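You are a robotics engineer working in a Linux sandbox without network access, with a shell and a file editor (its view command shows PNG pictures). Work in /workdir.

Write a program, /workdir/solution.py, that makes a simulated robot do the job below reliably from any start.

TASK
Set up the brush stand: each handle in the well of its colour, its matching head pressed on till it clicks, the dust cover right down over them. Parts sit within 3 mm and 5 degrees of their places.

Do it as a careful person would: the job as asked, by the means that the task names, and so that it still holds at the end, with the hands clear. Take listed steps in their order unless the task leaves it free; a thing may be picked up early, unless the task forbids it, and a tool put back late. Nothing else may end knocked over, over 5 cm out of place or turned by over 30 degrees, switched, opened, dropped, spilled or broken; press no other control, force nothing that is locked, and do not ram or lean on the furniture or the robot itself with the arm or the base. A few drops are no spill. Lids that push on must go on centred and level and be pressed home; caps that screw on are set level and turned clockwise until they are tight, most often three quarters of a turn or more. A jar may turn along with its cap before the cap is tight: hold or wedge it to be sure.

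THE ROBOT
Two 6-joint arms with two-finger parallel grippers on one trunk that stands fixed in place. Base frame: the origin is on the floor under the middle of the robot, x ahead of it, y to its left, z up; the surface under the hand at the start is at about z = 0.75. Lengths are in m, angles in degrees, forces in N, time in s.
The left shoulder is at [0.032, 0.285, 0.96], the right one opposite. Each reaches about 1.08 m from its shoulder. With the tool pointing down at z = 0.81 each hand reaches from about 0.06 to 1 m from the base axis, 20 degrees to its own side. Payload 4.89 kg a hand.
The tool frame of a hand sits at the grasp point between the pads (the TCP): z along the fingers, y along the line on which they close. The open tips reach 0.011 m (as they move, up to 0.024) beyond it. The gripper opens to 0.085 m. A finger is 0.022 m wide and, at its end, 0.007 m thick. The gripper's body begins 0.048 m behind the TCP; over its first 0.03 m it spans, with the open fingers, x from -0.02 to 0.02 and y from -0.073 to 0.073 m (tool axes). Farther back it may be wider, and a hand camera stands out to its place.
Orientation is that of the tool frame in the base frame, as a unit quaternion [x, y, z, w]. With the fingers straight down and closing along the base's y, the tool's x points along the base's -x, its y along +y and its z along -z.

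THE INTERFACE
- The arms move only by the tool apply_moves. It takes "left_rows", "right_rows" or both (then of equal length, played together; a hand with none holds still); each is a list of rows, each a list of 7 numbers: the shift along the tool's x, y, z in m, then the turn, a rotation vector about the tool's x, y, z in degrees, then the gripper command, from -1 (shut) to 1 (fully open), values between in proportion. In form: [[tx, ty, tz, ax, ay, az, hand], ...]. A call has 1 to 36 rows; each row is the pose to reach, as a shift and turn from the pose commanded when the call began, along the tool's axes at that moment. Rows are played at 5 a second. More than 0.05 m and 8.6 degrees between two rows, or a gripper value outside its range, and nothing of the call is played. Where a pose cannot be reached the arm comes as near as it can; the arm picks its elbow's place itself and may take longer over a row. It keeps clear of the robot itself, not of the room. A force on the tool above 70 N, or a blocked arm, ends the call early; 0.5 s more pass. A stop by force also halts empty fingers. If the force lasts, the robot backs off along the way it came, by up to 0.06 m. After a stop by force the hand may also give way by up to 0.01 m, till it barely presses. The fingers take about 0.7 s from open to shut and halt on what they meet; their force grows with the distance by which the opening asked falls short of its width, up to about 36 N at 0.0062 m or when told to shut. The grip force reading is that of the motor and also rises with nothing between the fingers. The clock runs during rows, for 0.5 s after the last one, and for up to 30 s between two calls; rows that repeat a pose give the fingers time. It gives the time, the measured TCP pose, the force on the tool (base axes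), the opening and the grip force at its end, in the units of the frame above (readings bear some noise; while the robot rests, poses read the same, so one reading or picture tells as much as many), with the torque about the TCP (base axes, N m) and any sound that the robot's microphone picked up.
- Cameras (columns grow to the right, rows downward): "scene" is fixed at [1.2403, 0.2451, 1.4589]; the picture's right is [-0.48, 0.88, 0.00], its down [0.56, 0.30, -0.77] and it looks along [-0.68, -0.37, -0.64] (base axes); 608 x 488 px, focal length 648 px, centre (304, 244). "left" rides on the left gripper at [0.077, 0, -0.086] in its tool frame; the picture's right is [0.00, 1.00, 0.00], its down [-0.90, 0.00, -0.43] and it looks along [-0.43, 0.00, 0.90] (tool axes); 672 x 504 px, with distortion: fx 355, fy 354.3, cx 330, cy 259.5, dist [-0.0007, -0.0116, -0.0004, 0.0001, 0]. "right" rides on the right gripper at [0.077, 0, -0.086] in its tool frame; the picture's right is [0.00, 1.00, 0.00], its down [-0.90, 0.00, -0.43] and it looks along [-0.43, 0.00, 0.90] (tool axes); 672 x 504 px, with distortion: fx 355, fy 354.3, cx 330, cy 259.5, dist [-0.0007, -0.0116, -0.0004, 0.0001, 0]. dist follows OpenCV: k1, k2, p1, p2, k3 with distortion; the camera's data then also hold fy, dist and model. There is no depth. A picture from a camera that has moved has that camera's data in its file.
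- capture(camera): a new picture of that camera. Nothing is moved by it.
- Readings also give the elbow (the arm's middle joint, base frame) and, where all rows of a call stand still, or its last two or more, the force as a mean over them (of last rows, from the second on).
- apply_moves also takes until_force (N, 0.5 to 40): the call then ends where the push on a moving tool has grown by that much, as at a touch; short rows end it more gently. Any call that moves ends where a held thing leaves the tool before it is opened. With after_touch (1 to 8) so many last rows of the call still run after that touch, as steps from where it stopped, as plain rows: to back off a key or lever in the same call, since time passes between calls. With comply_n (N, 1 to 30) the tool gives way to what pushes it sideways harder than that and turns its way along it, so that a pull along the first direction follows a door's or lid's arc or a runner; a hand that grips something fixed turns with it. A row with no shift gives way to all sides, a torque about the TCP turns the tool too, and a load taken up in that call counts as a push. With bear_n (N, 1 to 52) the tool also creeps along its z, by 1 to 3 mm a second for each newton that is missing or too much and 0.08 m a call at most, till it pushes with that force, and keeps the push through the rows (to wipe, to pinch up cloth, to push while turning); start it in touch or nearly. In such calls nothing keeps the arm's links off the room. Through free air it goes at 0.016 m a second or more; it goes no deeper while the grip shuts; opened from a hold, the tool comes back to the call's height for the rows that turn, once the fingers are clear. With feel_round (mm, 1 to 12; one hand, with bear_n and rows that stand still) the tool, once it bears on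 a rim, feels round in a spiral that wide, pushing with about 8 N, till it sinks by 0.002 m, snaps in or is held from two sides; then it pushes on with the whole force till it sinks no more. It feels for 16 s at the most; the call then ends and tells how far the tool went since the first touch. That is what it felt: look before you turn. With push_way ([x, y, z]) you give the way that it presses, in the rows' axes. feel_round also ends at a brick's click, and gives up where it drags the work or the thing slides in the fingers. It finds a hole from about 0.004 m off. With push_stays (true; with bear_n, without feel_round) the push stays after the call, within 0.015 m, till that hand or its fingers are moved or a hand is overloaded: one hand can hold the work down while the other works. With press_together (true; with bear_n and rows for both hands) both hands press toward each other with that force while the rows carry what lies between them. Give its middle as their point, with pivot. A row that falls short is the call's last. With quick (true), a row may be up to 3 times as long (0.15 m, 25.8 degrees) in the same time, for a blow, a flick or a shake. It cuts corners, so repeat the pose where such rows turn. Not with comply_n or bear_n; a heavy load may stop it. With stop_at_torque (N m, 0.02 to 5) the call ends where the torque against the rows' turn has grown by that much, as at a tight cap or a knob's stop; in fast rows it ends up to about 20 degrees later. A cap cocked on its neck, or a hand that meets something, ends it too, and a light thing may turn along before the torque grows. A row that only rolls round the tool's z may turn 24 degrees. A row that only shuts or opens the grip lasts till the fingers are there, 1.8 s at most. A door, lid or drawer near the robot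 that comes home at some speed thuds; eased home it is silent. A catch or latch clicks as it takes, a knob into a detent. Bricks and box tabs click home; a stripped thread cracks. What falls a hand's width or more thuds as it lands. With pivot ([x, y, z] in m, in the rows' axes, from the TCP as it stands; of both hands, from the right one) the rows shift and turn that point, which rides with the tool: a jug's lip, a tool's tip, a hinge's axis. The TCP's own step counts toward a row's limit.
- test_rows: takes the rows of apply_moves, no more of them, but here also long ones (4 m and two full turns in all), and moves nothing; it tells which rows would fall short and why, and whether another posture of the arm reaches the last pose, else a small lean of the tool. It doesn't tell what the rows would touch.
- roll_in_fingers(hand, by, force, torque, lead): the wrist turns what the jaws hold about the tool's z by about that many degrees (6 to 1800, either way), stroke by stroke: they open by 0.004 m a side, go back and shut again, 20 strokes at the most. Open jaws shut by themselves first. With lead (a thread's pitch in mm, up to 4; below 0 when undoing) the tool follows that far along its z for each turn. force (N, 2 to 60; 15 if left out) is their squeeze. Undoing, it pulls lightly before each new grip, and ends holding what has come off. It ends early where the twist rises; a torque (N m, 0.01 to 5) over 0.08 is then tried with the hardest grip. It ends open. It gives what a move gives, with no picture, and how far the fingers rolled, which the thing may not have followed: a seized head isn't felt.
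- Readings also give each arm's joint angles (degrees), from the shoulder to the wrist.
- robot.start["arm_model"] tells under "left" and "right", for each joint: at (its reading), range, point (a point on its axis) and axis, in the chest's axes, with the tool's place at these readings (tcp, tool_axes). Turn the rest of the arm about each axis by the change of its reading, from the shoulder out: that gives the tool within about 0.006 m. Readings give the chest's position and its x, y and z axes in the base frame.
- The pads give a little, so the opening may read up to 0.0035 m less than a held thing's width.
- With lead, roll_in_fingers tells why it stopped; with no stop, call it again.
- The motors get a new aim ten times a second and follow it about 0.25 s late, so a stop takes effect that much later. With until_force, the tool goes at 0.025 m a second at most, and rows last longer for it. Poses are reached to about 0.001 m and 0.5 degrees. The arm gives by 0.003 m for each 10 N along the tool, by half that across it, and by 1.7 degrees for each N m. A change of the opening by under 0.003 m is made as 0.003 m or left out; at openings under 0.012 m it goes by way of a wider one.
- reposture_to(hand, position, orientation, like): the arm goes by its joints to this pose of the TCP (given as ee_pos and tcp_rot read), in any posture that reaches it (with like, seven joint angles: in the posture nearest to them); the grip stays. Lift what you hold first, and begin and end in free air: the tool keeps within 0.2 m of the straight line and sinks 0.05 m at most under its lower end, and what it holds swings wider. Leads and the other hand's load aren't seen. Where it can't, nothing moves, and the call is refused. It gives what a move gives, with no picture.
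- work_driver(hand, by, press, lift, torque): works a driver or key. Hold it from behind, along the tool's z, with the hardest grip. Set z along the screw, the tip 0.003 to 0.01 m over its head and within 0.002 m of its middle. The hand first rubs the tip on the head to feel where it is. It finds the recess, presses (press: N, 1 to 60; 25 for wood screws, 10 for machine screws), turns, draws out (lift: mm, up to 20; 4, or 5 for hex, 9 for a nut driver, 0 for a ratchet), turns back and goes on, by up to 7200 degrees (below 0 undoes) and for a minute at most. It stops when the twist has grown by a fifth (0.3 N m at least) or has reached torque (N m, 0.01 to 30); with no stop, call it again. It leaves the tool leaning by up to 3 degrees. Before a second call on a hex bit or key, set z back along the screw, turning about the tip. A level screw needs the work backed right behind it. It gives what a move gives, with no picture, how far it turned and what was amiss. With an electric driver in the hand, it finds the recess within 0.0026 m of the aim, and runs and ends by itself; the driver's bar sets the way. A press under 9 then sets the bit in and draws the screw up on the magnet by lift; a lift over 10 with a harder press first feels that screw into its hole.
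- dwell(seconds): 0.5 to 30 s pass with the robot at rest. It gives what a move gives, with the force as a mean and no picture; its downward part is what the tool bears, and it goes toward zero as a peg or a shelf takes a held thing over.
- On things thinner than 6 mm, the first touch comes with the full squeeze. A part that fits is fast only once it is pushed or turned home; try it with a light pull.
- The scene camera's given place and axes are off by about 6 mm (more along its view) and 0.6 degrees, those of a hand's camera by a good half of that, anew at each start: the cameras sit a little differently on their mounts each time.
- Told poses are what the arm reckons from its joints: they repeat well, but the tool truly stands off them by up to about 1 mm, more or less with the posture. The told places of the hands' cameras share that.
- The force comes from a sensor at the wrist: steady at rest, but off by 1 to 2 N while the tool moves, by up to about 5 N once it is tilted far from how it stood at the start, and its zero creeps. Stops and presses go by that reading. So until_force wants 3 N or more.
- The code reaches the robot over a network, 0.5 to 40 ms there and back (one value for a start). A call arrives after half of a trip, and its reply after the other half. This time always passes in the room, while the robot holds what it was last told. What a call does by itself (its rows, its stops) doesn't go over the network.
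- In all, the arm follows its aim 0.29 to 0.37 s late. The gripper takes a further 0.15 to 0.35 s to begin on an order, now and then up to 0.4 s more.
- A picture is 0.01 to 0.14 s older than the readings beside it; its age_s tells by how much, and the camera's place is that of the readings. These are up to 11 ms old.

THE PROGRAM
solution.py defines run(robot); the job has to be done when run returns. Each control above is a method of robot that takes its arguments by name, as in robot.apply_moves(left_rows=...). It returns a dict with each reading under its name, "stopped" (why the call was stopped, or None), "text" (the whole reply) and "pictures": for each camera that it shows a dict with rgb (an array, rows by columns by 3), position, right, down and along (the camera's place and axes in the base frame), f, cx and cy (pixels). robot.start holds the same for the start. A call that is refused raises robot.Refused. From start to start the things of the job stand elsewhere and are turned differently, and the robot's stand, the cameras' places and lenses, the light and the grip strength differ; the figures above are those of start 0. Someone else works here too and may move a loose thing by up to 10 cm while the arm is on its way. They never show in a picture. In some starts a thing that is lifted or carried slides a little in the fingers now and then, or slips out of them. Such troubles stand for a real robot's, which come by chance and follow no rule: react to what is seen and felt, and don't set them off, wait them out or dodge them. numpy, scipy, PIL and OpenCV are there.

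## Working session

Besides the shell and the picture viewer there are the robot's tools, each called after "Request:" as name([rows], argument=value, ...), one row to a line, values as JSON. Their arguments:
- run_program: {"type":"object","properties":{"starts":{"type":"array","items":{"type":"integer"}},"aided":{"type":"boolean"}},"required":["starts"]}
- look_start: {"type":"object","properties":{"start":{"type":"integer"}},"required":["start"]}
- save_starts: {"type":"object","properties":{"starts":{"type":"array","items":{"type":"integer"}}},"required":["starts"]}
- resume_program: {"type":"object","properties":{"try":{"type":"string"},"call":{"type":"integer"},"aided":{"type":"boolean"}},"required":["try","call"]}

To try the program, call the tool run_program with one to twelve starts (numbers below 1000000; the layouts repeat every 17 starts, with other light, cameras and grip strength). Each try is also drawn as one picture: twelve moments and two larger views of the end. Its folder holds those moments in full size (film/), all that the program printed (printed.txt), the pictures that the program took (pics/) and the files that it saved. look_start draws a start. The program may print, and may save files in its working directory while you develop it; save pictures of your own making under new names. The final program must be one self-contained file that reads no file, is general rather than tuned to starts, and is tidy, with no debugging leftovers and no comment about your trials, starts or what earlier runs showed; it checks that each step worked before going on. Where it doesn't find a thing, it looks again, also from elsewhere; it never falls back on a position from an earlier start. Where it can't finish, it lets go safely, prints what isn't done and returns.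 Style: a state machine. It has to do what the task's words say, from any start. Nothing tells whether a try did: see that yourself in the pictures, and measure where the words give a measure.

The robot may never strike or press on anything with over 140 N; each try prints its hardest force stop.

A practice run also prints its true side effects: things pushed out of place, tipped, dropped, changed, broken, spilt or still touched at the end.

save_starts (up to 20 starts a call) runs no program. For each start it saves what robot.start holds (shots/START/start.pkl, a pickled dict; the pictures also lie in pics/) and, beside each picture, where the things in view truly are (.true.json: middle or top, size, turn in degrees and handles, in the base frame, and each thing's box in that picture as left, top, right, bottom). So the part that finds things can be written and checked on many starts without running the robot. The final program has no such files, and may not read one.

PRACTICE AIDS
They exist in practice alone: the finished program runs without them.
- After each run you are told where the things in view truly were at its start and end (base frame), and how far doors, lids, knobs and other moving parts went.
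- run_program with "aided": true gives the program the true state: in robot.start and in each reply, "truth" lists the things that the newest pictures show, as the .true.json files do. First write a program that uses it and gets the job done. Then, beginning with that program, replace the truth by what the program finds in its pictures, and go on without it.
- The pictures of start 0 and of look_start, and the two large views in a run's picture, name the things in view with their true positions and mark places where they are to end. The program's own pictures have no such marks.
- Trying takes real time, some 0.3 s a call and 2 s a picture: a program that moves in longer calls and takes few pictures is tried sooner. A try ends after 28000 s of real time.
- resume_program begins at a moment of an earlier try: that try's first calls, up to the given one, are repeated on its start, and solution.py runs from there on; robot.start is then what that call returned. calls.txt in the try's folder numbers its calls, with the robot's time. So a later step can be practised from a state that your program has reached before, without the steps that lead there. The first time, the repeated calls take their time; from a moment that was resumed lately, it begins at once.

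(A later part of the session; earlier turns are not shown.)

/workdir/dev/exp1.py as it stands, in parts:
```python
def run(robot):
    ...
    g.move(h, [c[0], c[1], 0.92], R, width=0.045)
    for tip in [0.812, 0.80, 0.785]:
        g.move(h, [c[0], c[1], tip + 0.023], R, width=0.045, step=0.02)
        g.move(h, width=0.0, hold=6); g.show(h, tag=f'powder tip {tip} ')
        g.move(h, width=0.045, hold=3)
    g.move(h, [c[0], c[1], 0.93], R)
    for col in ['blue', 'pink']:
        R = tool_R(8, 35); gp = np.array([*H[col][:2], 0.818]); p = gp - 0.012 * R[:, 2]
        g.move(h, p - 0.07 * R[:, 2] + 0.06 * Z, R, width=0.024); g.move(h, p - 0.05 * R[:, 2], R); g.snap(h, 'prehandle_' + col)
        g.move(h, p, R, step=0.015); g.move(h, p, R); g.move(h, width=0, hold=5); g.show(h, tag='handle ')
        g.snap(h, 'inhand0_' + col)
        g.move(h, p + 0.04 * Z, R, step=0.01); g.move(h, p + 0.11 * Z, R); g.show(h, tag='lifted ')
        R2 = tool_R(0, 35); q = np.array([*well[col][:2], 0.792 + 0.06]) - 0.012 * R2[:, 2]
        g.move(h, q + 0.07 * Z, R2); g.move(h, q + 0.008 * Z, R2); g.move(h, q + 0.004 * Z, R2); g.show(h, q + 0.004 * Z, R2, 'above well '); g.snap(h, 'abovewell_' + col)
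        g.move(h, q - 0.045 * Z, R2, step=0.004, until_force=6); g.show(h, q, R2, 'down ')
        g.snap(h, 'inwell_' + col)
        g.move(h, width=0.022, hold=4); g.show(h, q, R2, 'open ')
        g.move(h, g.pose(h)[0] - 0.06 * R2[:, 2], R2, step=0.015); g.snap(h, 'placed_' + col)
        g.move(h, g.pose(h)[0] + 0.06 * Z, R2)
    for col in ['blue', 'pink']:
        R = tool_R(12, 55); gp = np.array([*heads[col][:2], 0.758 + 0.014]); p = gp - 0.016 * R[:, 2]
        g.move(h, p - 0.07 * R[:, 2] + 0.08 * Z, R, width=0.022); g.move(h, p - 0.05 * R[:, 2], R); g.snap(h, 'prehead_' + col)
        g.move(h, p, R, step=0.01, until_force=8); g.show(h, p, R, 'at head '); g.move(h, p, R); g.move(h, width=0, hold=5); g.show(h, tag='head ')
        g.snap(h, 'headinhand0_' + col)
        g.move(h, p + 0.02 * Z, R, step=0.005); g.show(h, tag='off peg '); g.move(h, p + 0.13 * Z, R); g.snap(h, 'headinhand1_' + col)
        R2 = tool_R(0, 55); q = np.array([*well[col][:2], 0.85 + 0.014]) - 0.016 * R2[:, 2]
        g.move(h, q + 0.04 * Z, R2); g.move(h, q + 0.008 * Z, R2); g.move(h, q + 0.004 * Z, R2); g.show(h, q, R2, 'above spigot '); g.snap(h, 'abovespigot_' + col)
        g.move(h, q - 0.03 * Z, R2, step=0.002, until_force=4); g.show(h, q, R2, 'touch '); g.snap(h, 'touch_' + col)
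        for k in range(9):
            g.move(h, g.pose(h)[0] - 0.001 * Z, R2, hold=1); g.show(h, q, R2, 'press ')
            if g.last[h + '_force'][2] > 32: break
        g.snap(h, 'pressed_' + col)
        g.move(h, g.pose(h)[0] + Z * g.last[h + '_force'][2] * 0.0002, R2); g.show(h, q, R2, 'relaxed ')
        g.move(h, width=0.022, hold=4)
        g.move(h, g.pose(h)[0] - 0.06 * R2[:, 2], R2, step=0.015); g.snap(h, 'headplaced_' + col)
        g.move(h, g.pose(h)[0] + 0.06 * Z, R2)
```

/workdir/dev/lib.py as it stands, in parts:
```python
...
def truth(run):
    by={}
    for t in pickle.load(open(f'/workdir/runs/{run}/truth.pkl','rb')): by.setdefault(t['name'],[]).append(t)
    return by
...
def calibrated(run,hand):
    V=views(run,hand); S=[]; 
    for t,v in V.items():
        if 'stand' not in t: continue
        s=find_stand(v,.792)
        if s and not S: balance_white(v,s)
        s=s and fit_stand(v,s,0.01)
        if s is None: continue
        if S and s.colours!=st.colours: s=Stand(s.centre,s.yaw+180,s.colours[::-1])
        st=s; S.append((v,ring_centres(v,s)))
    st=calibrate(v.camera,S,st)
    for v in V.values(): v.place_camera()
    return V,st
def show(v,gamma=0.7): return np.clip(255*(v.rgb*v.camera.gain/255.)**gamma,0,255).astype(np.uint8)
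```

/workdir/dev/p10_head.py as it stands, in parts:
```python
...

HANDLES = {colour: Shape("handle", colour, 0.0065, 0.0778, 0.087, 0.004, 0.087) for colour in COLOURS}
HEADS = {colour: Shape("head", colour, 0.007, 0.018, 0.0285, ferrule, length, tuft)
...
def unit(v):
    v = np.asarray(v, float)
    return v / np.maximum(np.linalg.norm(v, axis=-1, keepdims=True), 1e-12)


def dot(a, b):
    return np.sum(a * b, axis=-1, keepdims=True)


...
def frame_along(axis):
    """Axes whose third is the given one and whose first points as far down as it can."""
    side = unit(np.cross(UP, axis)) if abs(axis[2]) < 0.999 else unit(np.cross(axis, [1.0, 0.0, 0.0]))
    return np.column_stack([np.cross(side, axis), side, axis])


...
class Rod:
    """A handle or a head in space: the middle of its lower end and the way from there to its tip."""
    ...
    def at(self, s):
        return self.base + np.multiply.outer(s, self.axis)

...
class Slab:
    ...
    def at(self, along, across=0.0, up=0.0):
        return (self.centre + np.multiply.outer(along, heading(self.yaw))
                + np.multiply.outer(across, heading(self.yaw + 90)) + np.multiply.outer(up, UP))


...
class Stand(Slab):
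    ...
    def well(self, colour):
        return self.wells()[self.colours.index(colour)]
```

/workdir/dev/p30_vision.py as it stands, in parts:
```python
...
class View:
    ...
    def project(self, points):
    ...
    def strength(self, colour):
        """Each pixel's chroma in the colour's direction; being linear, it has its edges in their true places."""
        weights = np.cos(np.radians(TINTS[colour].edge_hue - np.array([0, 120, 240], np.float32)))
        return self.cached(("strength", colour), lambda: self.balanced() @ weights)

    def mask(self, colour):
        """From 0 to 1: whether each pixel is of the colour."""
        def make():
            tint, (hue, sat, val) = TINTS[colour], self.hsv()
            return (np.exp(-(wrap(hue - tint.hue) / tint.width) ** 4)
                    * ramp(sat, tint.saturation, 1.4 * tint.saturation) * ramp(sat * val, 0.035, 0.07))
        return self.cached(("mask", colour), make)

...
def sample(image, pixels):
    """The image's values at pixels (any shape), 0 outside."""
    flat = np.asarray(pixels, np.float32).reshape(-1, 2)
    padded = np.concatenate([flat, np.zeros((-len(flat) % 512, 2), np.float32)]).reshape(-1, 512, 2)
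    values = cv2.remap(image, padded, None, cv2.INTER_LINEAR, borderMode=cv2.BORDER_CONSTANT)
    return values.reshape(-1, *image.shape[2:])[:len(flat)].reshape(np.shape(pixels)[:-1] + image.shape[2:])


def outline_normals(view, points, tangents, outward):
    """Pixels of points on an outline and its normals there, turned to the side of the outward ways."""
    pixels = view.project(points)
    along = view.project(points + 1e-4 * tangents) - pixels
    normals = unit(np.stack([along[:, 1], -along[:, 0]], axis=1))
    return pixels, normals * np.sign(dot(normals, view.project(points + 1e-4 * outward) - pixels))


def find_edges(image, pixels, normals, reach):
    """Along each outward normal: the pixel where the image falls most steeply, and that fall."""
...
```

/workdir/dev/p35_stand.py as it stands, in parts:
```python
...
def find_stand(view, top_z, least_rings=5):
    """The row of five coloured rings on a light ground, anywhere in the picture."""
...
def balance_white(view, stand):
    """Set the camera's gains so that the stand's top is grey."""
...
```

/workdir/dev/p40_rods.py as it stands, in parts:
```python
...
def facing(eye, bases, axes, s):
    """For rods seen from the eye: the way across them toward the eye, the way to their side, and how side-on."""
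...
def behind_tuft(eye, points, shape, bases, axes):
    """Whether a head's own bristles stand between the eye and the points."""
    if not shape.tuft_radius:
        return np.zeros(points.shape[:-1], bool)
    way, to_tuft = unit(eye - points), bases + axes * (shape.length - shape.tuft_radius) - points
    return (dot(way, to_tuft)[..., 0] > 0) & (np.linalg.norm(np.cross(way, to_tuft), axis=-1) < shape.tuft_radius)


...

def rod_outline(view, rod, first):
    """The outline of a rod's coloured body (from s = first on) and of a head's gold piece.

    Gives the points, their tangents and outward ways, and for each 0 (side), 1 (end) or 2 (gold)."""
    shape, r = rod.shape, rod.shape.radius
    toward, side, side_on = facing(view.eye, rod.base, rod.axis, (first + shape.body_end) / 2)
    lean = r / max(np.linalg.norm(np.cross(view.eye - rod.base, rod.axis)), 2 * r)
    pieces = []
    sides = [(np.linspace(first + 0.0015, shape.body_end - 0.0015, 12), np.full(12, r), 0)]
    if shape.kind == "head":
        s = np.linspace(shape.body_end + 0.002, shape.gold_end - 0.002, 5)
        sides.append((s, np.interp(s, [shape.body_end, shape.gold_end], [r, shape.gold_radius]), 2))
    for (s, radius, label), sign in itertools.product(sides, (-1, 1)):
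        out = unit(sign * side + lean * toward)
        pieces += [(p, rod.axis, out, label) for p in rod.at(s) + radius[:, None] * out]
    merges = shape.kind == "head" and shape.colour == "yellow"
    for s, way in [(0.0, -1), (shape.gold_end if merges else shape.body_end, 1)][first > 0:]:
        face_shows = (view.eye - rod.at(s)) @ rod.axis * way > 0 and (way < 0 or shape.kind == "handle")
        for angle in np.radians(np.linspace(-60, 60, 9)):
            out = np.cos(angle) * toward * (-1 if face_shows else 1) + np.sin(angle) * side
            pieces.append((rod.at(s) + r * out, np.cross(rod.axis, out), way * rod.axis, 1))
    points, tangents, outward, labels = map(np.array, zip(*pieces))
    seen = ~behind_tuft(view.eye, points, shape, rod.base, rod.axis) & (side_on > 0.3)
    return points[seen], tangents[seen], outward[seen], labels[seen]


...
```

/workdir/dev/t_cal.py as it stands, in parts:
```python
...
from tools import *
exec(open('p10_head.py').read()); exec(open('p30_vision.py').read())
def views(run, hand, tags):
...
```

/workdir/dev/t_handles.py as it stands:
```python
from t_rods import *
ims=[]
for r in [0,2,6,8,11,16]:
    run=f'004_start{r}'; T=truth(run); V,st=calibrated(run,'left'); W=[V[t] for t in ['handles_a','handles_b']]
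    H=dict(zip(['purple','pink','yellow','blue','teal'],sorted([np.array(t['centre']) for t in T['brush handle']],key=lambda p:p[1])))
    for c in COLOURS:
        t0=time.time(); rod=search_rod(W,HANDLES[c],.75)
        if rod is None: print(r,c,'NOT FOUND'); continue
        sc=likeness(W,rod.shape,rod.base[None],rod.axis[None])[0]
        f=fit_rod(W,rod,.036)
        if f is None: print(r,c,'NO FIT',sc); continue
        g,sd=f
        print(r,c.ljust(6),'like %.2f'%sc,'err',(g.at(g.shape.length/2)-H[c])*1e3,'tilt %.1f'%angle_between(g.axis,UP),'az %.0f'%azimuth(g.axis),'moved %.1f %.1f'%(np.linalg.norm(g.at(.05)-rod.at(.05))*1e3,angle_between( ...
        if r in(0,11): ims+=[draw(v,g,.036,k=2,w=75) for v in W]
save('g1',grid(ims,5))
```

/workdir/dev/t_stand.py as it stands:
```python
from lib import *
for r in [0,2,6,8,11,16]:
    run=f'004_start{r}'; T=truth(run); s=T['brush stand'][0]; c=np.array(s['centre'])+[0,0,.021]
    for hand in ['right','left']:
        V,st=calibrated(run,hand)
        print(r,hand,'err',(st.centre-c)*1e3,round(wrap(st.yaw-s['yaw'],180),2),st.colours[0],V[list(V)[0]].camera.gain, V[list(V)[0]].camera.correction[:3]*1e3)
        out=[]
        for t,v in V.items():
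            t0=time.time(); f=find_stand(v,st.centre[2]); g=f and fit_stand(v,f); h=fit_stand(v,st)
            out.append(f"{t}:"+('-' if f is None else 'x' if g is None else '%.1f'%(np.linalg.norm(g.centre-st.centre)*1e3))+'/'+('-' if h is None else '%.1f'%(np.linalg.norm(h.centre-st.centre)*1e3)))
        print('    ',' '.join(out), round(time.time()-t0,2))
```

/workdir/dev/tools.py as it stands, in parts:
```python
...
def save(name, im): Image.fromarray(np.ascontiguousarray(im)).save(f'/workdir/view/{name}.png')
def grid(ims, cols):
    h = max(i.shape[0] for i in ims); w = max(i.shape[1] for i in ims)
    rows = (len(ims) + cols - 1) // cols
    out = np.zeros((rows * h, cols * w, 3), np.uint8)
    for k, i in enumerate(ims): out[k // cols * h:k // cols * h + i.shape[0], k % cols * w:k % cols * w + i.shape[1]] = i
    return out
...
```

View /workdir/view/g1.png

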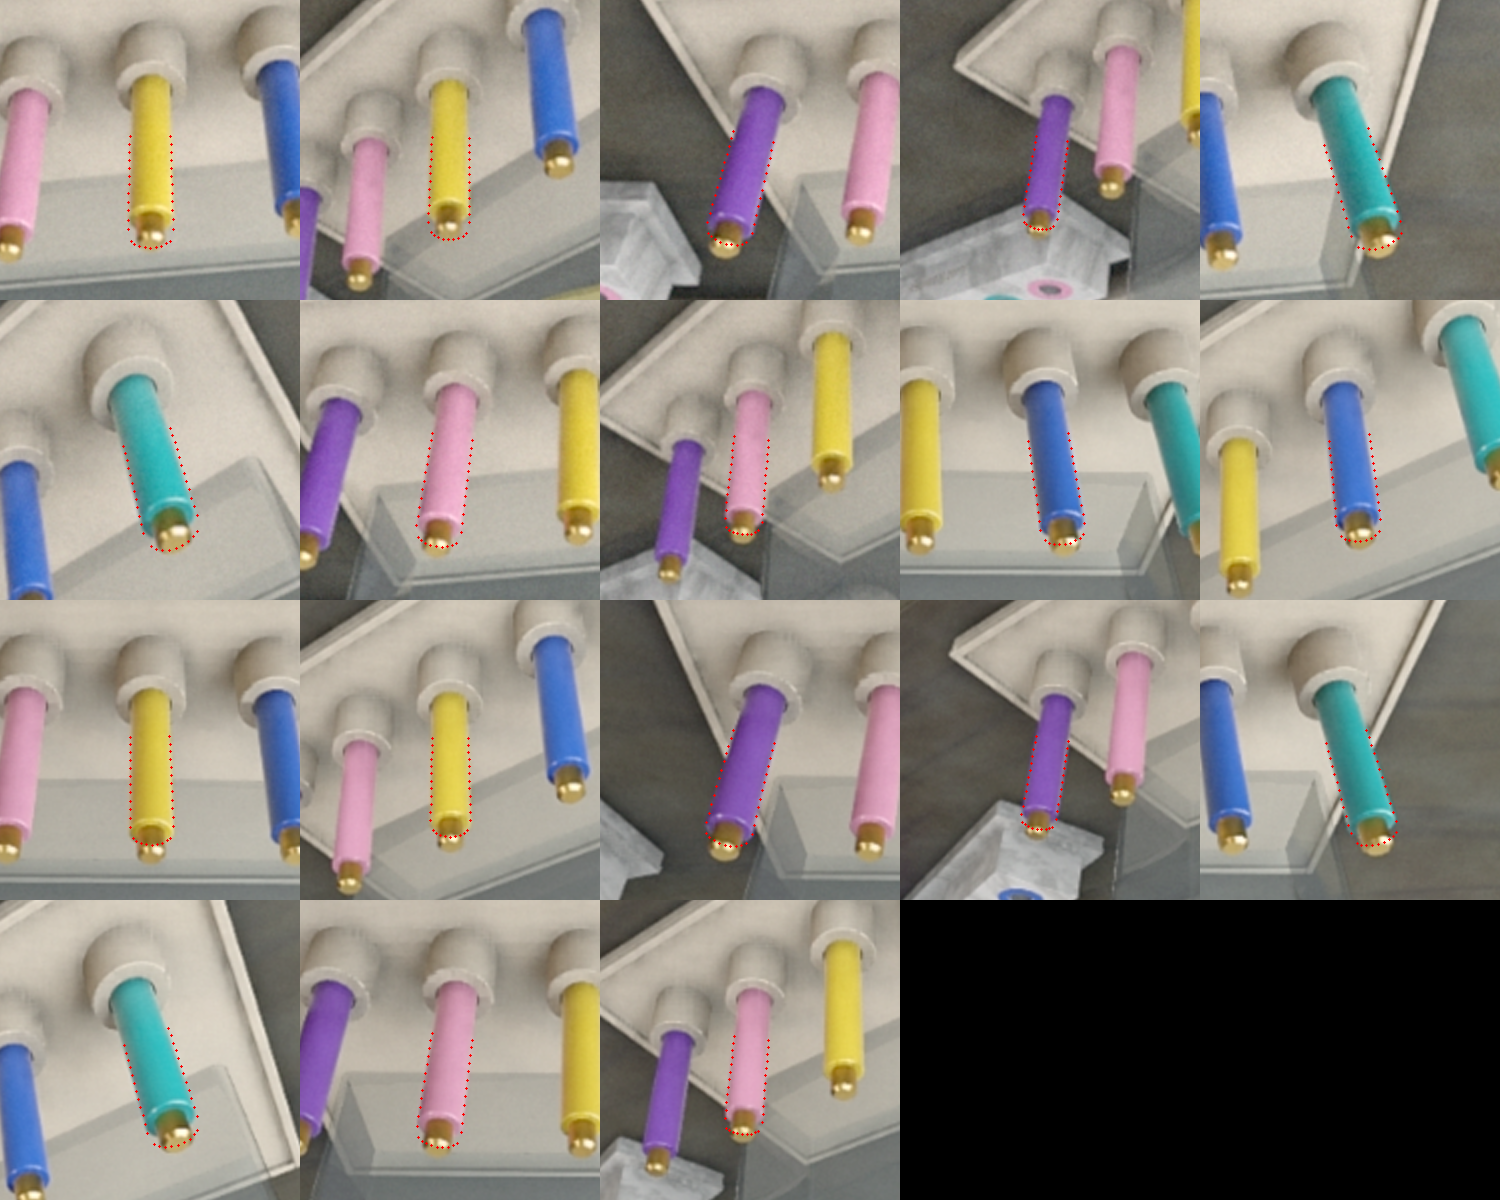

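```bash
cd /workdir/dev; cat > t2.py <<'E'
from t_rods import *
V,st=calibrated('005_start0','right'); print(list(V))
T=truth('005_start0')
H=dict(zip(['purple','pink','yellow','blue','teal'],sorted([np.array(t['centre']) for t in T['brush handle']],key=lambda p:p[1])))
def side(v,rod,s0,s1,w=.012,k=8000):
    tw,sd,_=facing(v.eye,rod.base,rod.axis,(s0+s1)/2)
    S,X=np.meshgrid(np.arange(s1,s0,-1/k),np.arange(-w,w,1/k),indexing='ij')
    im=sample(show(v),v.project(rod.at(S)+X[...,None]*sd)).copy()
    for s in np.arange(np.ceil(s0*100)/100,s1,.01): y=int((s1-s)*k); cv2.line(im,(0,y),(12,y),(0,255,0),1); cv2.putText(im,'%d'%round(s*1e3),(0,y-2),0,.4,(0,255,0))
    for x in(-.0065,.0065): im[::4,int((x+w)*k)]=(255,0,0)
    return im
ims=[]
for c in ['blue','pink']:
    rod=Rod(HANDLES[c],np.array([*H[c][:2],.758]),UP)
    ims.append(side(V['prehandle_'+c],rod,-.012,.1))
    rod=Rod(HANDLES[c],st.well(c)-.03*UP,UP)
    for t in ['placed_','abovespigot_','headplaced_']: ims.append(side(V[t+c],rod,-.012+.02,.12))
    rod=Rod(HANDLES[c],st.well(c)+.004*UP,UP)
    ims.append(side(V['abovewell_'+c],rod,-.012,.1))
save('g1',grid(ims,10))
E
python3 t2.py
```

```text
['stand_a', 'stand_b', 'stand_c', 'stand_d', 'prehandle_blue', 'inhand0_blue', 'abovewell_blue', 'inwell_blue', 'placed_blue', 'prehandle_pink', 'inhand0_pink', 'abovewell_pink', 'inwell_pink', 'placed_pink', 'prehead_blue', 'headinhand0_blue', 'headinhand1_blue', 'abovespigot_blue', 'touch_blue', 'pressed_blue', 'headplaced_blue', 'prehead_pink', 'headinhand0_pink', 'headinhand1_pink', 'abovespigot_pink', 'touch_pink', 'pressed_pink', 'headplaced_pink']
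```

View /workdir/view/g1.png

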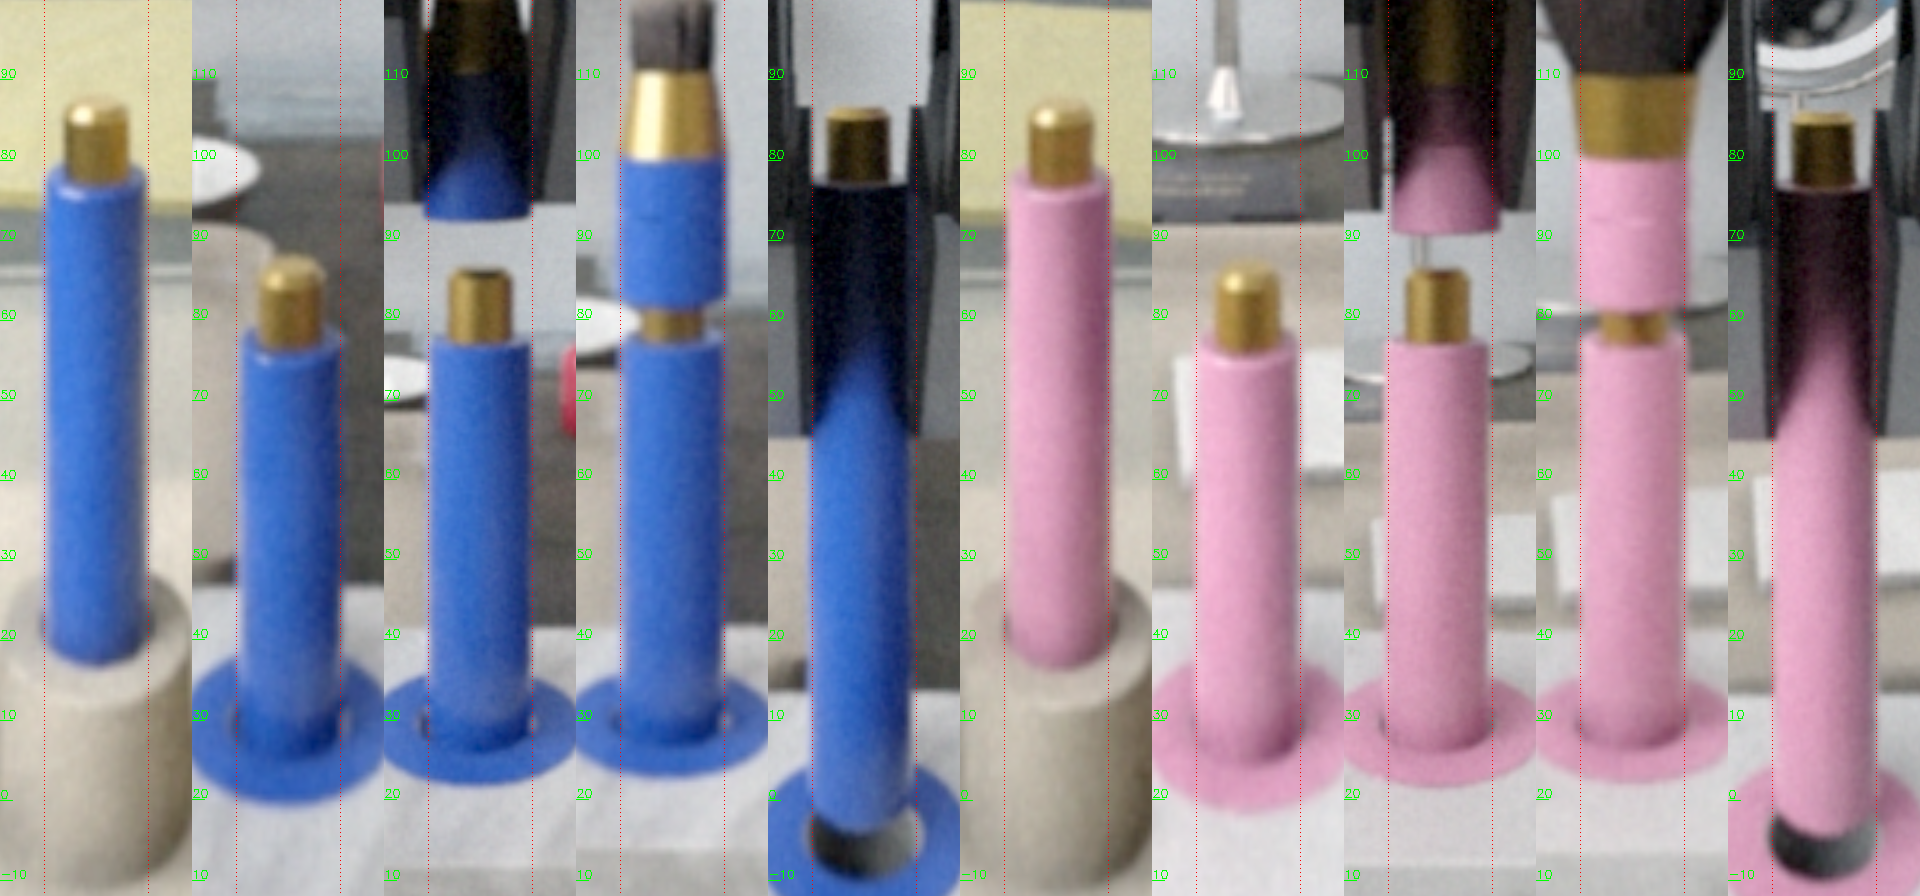

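```bash
cd /workdir/dev; python3 - <<'E'
s=open('p40_rods.py').read()
a=s.index('def rod_outline')
s=s[:a]+'''def outline_plan(shape, first):
    """What makes up a rod's outline from s = first on.

    Sides are (s from, s to, radius from, radius to, colour); ends are (s, radius, way, is a free end, colour)."""
    r, end, own = shape.radius, shape.body_end, shape.colour
    sides = [(first + 0.002, end - 0.0015, r, r, own)]
    if shape.kind == "head":
        radii = np.interp([0.2, 0.8], [0, 1], [r, shape.gold_radius])
        sides.append((end + 0.002, shape.gold_end - 0.002, *radii, "yellow"))
        ends = [(0.0, r, -1, True, own), (shape.gold_end if own == "yellow" else end, r, 1, False, own)]
    else:
        sides.append((end + 0.003, shape.gold_end - 0.0015, shape.gold_radius, shape.gold_radius, "yellow"))
        ends = [(0.0006, r - 0.001, -1, True, own), (shape.gold_end - 0.0005, 0.0033, 1, True, "yellow")]
        ends += [(end, shape.gold_radius, 1, False, own)] * (own != "yellow")
    return sides, [item for item in ends if item[0] >= first]


def rod_outline(view, rod, first):
    """Points on a rod's outline in a picture, with their tangents, outward ways and colours."""
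    toward, side, side_on = facing(view.eye, rod.base, rod.axis, (first + rod.shape.body_end) / 2)
    distance = max(np.linalg.norm(np.cross(view.eye - rod.base, rod.axis)), 0.02)
    sides, ends = outline_plan(rod.shape, first)
    pieces = []
    for (s0, s1, r0, r1, colour), sign in itertools.product(sides, (-1, 1)):
        out = unit(sign * side + r0 / distance * toward)
        for part in np.linspace(0, 1, int(np.clip((s1 - s0) / 0.0013, 3, 16))):
            pieces.append((rod.at(s0 + part * (s1 - s0)) + (r0 + part * (r1 - r0)) * out, rod.axis, out, colour))
    for s, radius, way, free, colour in ends:
        face_shows = free and (view.eye - rod.at(s)) @ rod.axis * way > 0
        for angle in np.radians(np.linspace(-55, 55, 9)):
            out = np.cos(angle) * toward * (-1 if face_shows else 1) + np.sin(angle) * side
            pieces.append((rod.at(s) + radius * out, np.cross(rod.axis, out), way * rod.axis, colour))
    points, tangents, outward, colours = map(np.array, zip(*pieces))
    seen = ~behind_tuft(view.eye, points, rod.shape, rod.base, rod.axis) & (side_on > 0.3)
    return points[seen], tangents[seen], outward[seen], colours[seen]


def rod_edges(view, rod, first, reach):
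    """The points of a rod's outline that the picture shows clearly, with their edge pixels and normals."""
    points, tangents, outward, colours = rod_outline(view, rod, first)
    if len(points) < 6:
        return None
    pixels, normals = outline_normals(view, points, tangents, outward)
    edges, good = pixels.copy(), sample(view.free(), pixels) > 0.99
    for colour in set(colours):
        part = colours == colour
        edges[part], fall = find_edges(view.strength(colour), pixels[part], normals[part], reach)
        good[part] &= (fall > 0.02) & (sample(view.mask(colour), edges[part] - 2.5 * normals[part]) > 0.5)
    return points[good], edges[good], normals[good]


def fit_rod(views, rod, first=0.0, slack=(0.01, 0.01, 0.01, 1.0, 1.0)):
    """Move a rod until its outline (from s = first on) lies on the pictures' edges.

    slack is the doubt in the given place (across, across, along) and lean. Gives the rod and the doubt that is
    left in its place, or None where the edges are not there."""
    half, origin, frame = (first + rod.shape.body_end) / 2, rod, frame_along(rod.axis)

    def posed(x):
        axis = unit(origin.axis + frame[:, :2] @ x[3:5])
        return Rod(origin.shape, origin.at(half) + frame @ x[:3] - half * axis, axis)

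    def misfit(x):
        moved = posed(x)
        swing = Rot.from_rotvec(np.cross(rod.axis, moved.axis)).as_matrix()
        errors = [dot(view.project(moved.base + (points - rod.base) @ swing.T) - edges, normals)[:, 0] + x[5]
                  for view, (points, edges, normals) in found]
        return np.concatenate(errors + [1.5 * x[:5] / slack, 3 * x[5:]])

    def soft(squares):
        """Cauchy's loss for the edges, plain squares for the priors."""
        loss = np.stack([np.log1p(squares), 1 / (1 + squares), -1 / (1 + squares) ** 2])
        loss[:, -6:] = squares[-6:], np.ones(6), np.zeros(6)
        return loss

    x = np.zeros(6)
    for reach in (7, 4, 2.5):
        found = [(view, edges) for view in views if (edges := rod_edges(view, rod, first, reach))]
        if sum(len(edges[0]) for _, edges in found) < 15:
            return None
        fit = least_squares(misfit, x, loss=soft, f_scale=reach / 3.5, x_scale=[1e-3] * 3 + [0.03] * 2 + [1])
        x, rod = fit.x, posed(fit.x)
    if np.mean(np.abs(fit.fun) < 1.0) < 0.6:
        return None
    return rod, float(np.sqrt(np.linalg.eigvalsh(np.linalg.pinv(fit.jac.T @ fit.jac)[:3, :3])[-1]))
'''
open('p40_rods.py','w').write(s)
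s=open('p10_head.py').read().replace('0.0065, 0.0778, 0.087, 0.004, 0.087','0.0064, 0.0775, 0.0867, 0.004, 0.087'); open('p10_head.py','w').write(s)
s=open('lib.py').read().replace('''        s=find_stand(v,.792)
        if s and not S: balance_white(v,s)
''','''        if not S:
            s=find_stand(v,.792,3)
            if s: balance_white(v,s)
        s=find_stand(v,.792)
'''); open('lib.py','w').write(s)
E
python3 t_stand.py | grep  err; python3 t_rods.py; python3 t_handles.py
```

```text
0 right err [ 0.19 -0.37  0.43] -0.27 blue [1.06 0.99 0.96] [ 4.69  3.2  -2.35]
0 left err [ 0.34 -0.29  1.52] -0.56 blue [1.06 0.99 0.95] [-2.76 -1.6   1.74]
2 right err [-0.22 -0.37 -0.59] -0.15 blue [1.04 1.   0.96] [ 1.4  -0.67 -2.16]
2 left err [-3.24 -7.18  3.03] -0.34 blue [1.02 1.   0.98] [ 0. -0.  0.]
6 right err [ 0.62 -0.13 -0.25] 0.1 blue [1.07 1.   0.95] [3.5  1.47 3.98]
6 left err [-0.29  1.46 -3.87] 0.03 blue [1.09 0.99 0.93] [-0.69 -1.97  1.05]
8 right err [0.26 0.06 0.21] -0.22 blue [1.03 1.   0.98] [ 6.86  2.36 -9.38]
8 left err [-0.51  1.71  0.11] 0.03 blue [1.03 0.99 0.97] [-0.22  1.26 -0.4 ]
11 right err [-0.32 -0.04 -0.7 ] -0.12 pink [1.1  0.99 0.92] [ 1.51 -1.32 -5.33]
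11 left err [ 0.31 -1.08  2.99] -0.39 pink [1.04 1.   0.97] [ 3.16 -1.6  -0.75]
16 right err [-0.15 -0.14 -0.52] 0.43 blue [1.07 1.   0.94] [ 3.25 -3.04 -4.26]
16 left err [-1.16 -1.54 -1.46] 0.2 blue [1.01 1.01 0.98] [ 0. -0. -0.]
0 blue   like 0.89 err [-0.22  0.09  1.69] base z 0.7592 tilt 1.0 / 0 az -87 moved 0.7 5.8 sd 0.36 t 0.3
0 yellow like 0.90 err [-0.79 -0.51  1.69] base z 0.7592 tilt 0.9 / 0 az -159 moved 0.9 2.7 sd 0.41 t 0.2
0 purple like 0.79 err [-1.31  0.11  1.54] base z 0.7591 tilt 2.2 / 0 az -149 moved 0.5 3.6 sd 0.39 t 0.3
0 teal   like 0.85 err [-0.9   0.16  1.75] base z 0.7593 tilt 1.6 / 0 az -167 moved 1.2 5.2 sd 0.41 t 0.2
0 pink   like 0.85 err [-0.8  -1.04  1.26] base z 0.7593 tilt 1.4 / 0 az -82 moved 0.7 3.4 sd 0.39 t 0.2
2 blue   like 0.88 err [-0.14 -1.52 -0.9 ] base z 0.7645 tilt 91.0 / 95 az -78 moved 0.6 5.9 sd 0.42 t 0.4
2 yellow like 0.86 err [-0.16 -0.24 -0.31] base z 0.7564 tilt 89.3 / 89 az 0 moved 2.7 11.6 sd 0.35 t 0.2
2 purple like 0.84 err [-0.39 -0.48  0.28] base z 0.7578 tilt 1.3 / 0 az -132 moved 0.3 3.8 sd 0.38 t 0.3
2 teal   like 0.83 err [-0.43 -0.14 -0.76] base z 0.7556 tilt 69.4 / 69 az 94 moved 0.9 2.1 sd 0.49 t 0.2
2 pink   like 0.89 err [-0.61 -0.52 -0.18] base z 0.7578 tilt 1.2 / 0 az -113 moved 0.6 4.0 sd 0.36 t 0.2
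6 blue   like 0.95 err [ 0.4   0.05 -0.73] base z 0.7664 tilt 96.0 / 95 az -87 moved 0.4 11.7 sd 0.33 t 0.4
6 yellow like 0.88 err [-0.16 -0.3   0.46] base z 0.7559 tilt 86.1 / 89 az 94 moved 1.3 10.3 sd 0.32 t 0.2
6 purple like 0.87 err [0.56 0.07 0.38] base z 0.7579 tilt 1.0 / 0 az -99 moved 0.5 4.1 sd 0.38 t 0.3
6 teal   like 0.92 err [-0.14 -0.05  0.26] base z 0.7578 tilt 0.8 / 0 az -93 moved 1.4 5.5 sd 0.39 t 0.2
6 pink   like 0.95 err [-0.37 -0.1   0.1 ] base z 0.7581 tilt 1.1 / 0 az -108 moved 0.6 3.1 sd 0.33 t 0.2
8 blue   like 0.89 err [-0.6  -0.7   1.25] base z 0.7588 tilt 1.4 / 0 az -157 moved 0.8 5.3 sd 0.42 t 0.3
8 yellow like 0.89 err [ 0.47 -0.37  0.65] base z 0.7582 tilt 1.3 / 0 az 165 moved 2.3 4.0 sd 0.41 t 0.2
8 purple like 0.81 err [-0.31 -0.5   1.14] base z 0.7586 tilt 1.5 / 0 az -179 moved 0.7 4.6 sd 0.44 t 0.3
8 teal   like 0.85 err [-0.16 -1.27  0.4 ] base z 0.7569 tilt 67.6 / 67 az -168 moved 1.7 1.1 sd 0.48 t 0.2
8 pink   like 0.90 err [ 0.57 -0.45  0.42] base z 0.7584 tilt 0.4 / 0 az -11 moved 0.4 3.8 sd 0.43 t 0.2
11 blue   like 0.85 err [ 0.11 -0.18 -0.93] base z 0.7578 tilt 94.9 / 95 az -17 moved 0.9 16.8 sd 0.21 t 0.3
11 yellow like 0.90 err [-0.56  0.72 -0.1 ] base z 0.7568 tilt 89.9 / 89 az -75 moved 1.8 11.2 sd 0.43 t 0.2
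11 purple like 0.81 err [-0.85  0.09  0.31] base z 0.7578 tilt 2.0 / 0 az -90 moved 0.5 4.0 sd 0.42 t 0.3
11 teal   like 0.74 err [ 0.21  0.45 -0.16] base z 0.7556 tilt 81.1 / 83 az 118 moved 6.0 11.6 sd 0.41 t 0.2
11 pink   like 0.92 err [-0.55 -0.32 -0.57] base z 0.7564 tilt 80.3 / 79 az 20 moved 1.8 9.9 sd 0.21 t 0.2
16 blue   like 0.84 err [-0.14  0.37 -0.61] base z 0.7648 tilt 88.3 / 87 az 71 moved 1.0 15.8 sd 0.46 t 0.4
16 yellow like 0.89 err [-0.87  0.78  1.68] base z 0.7592 tilt 1.2 / 0 az -140 moved 0.9 3.5 sd 0.40 t 0.2
16 purple like 0.74 err [0.35 0.26 0.93] base z 0.7584 tilt 1.7 / 0 az -100 moved 0.3 4.9 sd 0.41 t 0.2
16 teal   like 0.89 err [ 0.6   0.67 -0.27] base z 0.7556 tilt 66.0 / 66 az 2 moved 2.0 14.6 sd 0.23 t 0.2
16 pink   like 0.81 err [-0.56 -0.46  1.11] base z 0.7591 tilt 2.3 / 0 az -112 moved 0.8 4.8 sd 0.42 t 0.2
0 blue   like 0.96 err [ 0.12 -0.08  3.17] tilt 0.4 az -165 moved 1.3 2.5 sd 0.44 t 0.2
0 yellow like 0.96 err [-0.78  0.45  2.82] tilt 0.7 az -17 moved 2.5 1.5 sd 0.49 t 0.2
0 purple like 0.95 err [-1.88  0.46  3.32] tilt 0.7 az 5 moved 1.4 1.4 sd 0.57 t 0.1
0 teal   like 0.92 err [0.54 0.55 3.28] tilt 0.9 az -161 moved 2.4 2.1 sd 0.44 t 0.2
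0 pink   like 0.94 err [-1.29 -0.06  2.99] tilt 0.6 az -18 moved 2.8 0.7 sd 0.48 t 0.2
2 blue   like 0.94 err [ 0.99 -6.57  1.16] tilt 0.1 az 62 moved 0.8 1.0 sd 0.49 t 0.2
2 yellow like 0.88 err [-1.73 -7.17  2.81] tilt 0.3 az 138 moved 1.1 1.2 sd 0.54 t 0.2
2 purple like 0.92 err [-5.64 -5.67  6.02] tilt 0.6 az 51 moved 1.4 1.4 sd 0.64 t 0.1
2 teal   like 0.91 err [ 2.52 -5.07 -0.57] tilt 0.1 az -24 moved 0.9 1.2 sd 0.63 t 0.2
2 pink   like 0.90 err [-3.34 -6.8   4.35] tilt 0.4 az 29 moved 1.4 1.3 sd 0.60 t 0.2
6 blue   like 0.96 err [ 0.46  1.48 -2.44] tilt 0.8 az -26 moved 2.3 1.5 sd 0.53 t 0.2
6 yellow like 0.96 err [ 0.03  1.51 -2.63] tilt 0.4 az -2 moved 3.1 1.0 sd 0.60 t 0.2
6 purple like 0.96 err [ 0.11  0.99 -2.95] tilt 0.4 az 44 moved 3.4 0.5 sd 0.53 t 0.2
6 teal   like 0.92 err [-0.67  1.14 -2.19] tilt 1.4 az -3 moved 3.2 1.3 sd 0.49 t 0.2
6 pink   like 0.93 err [ 0.73  1.26 -2.79] tilt 0.1 az 131 moved 3.6 0.9 sd 0.53 t 0.2
8 blue   like 0.93 err [-0.52  1.76  1.06] tilt 0.4 az -34 moved 2.8 0.9 sd 0.42 t 0.2
8 yellow like 0.96 err [-1.14  1.24  0.92] tilt 0.7 az -8 moved 2.8 1.9 sd 0.49 t 0.2
8 purple like 0.94 err [-1.85  1.24  1.36] tilt 0.8 az 13 moved 2.9 1.8 sd 0.56 t 0.2
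8 teal   like 0.91 err [0.   1.34 0.94] tilt 0.2 az -100 moved 2.5 1.9 sd 0.38 t 0.2
8 pink   like 0.94 err [-1.48  1.76  1.1 ] tilt 0.7 az -8 moved 3.2 0.7 sd 0.47 t 0.2
11 blue   like 0.95 err [ 0.83 -0.31  3.15] tilt 0.8 az -179 moved 1.6 2.1 sd 0.44 t 0.2
11 yellow like 0.95 err [ 0.78 -0.62  2.79] tilt 0.3 az -3 moved 3.0 2.0 sd 0.50 t 0.2
11 purple like 0.95 err [ 0.48 -0.92  3.35] tilt 0.5 az 6 moved 1.0 2.0 sd 0.53 t 0.1
11 teal   like 0.93 err [1.3  0.08 3.02] tilt 0.9 az -161 moved 2.5 2.2 sd 0.44 t 0.1
11 pink   like 0.94 err [ 0.13 -0.82  2.99] tilt 0.5 az -13 moved 3.2 0.9 sd 0.47 t 0.2
16 blue   like 0.94 err [ 0.37 -0.28 -1.1 ] tilt 0.4 az -167 moved 1.5 2.3 sd 0.44 t 0.2
16 yellow like 0.95 err [-0.4  -0.44 -1.14] tilt 0.3 az 91 moved 3.3 1.2 sd 0.48 t 0.2
16 purple like 0.95 err [-1.63 -0.99 -0.67] tilt 1.3 az -13 moved 3.5 1.6 sd 0.58 t 0.1
16 teal   like 0.93 err [ 0.33 -0.23 -1.21] tilt 0.2 az -120 moved 2.8 1.8 sd 0.43 t 0.1
16 pink   like 0.92 err [-0.75 -1.42 -0.88] tilt 0.3 az 45 moved 3.4 1.0 sd 0.47 t 0.2
```

```bash
cd /workdir/dev
cat > t2.py <<'E'
from lib import *
ims=[]
for r in [0,8,16]:
    V,st=calibrated(f'004_start{r}','left')
    ims+=[V[t].rgb[:400] for t in ['cover_a','cover_b','handles_a']]
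save('g1',grid(ims,3))
E
python3 t2.py
```

```text
(no output)
```

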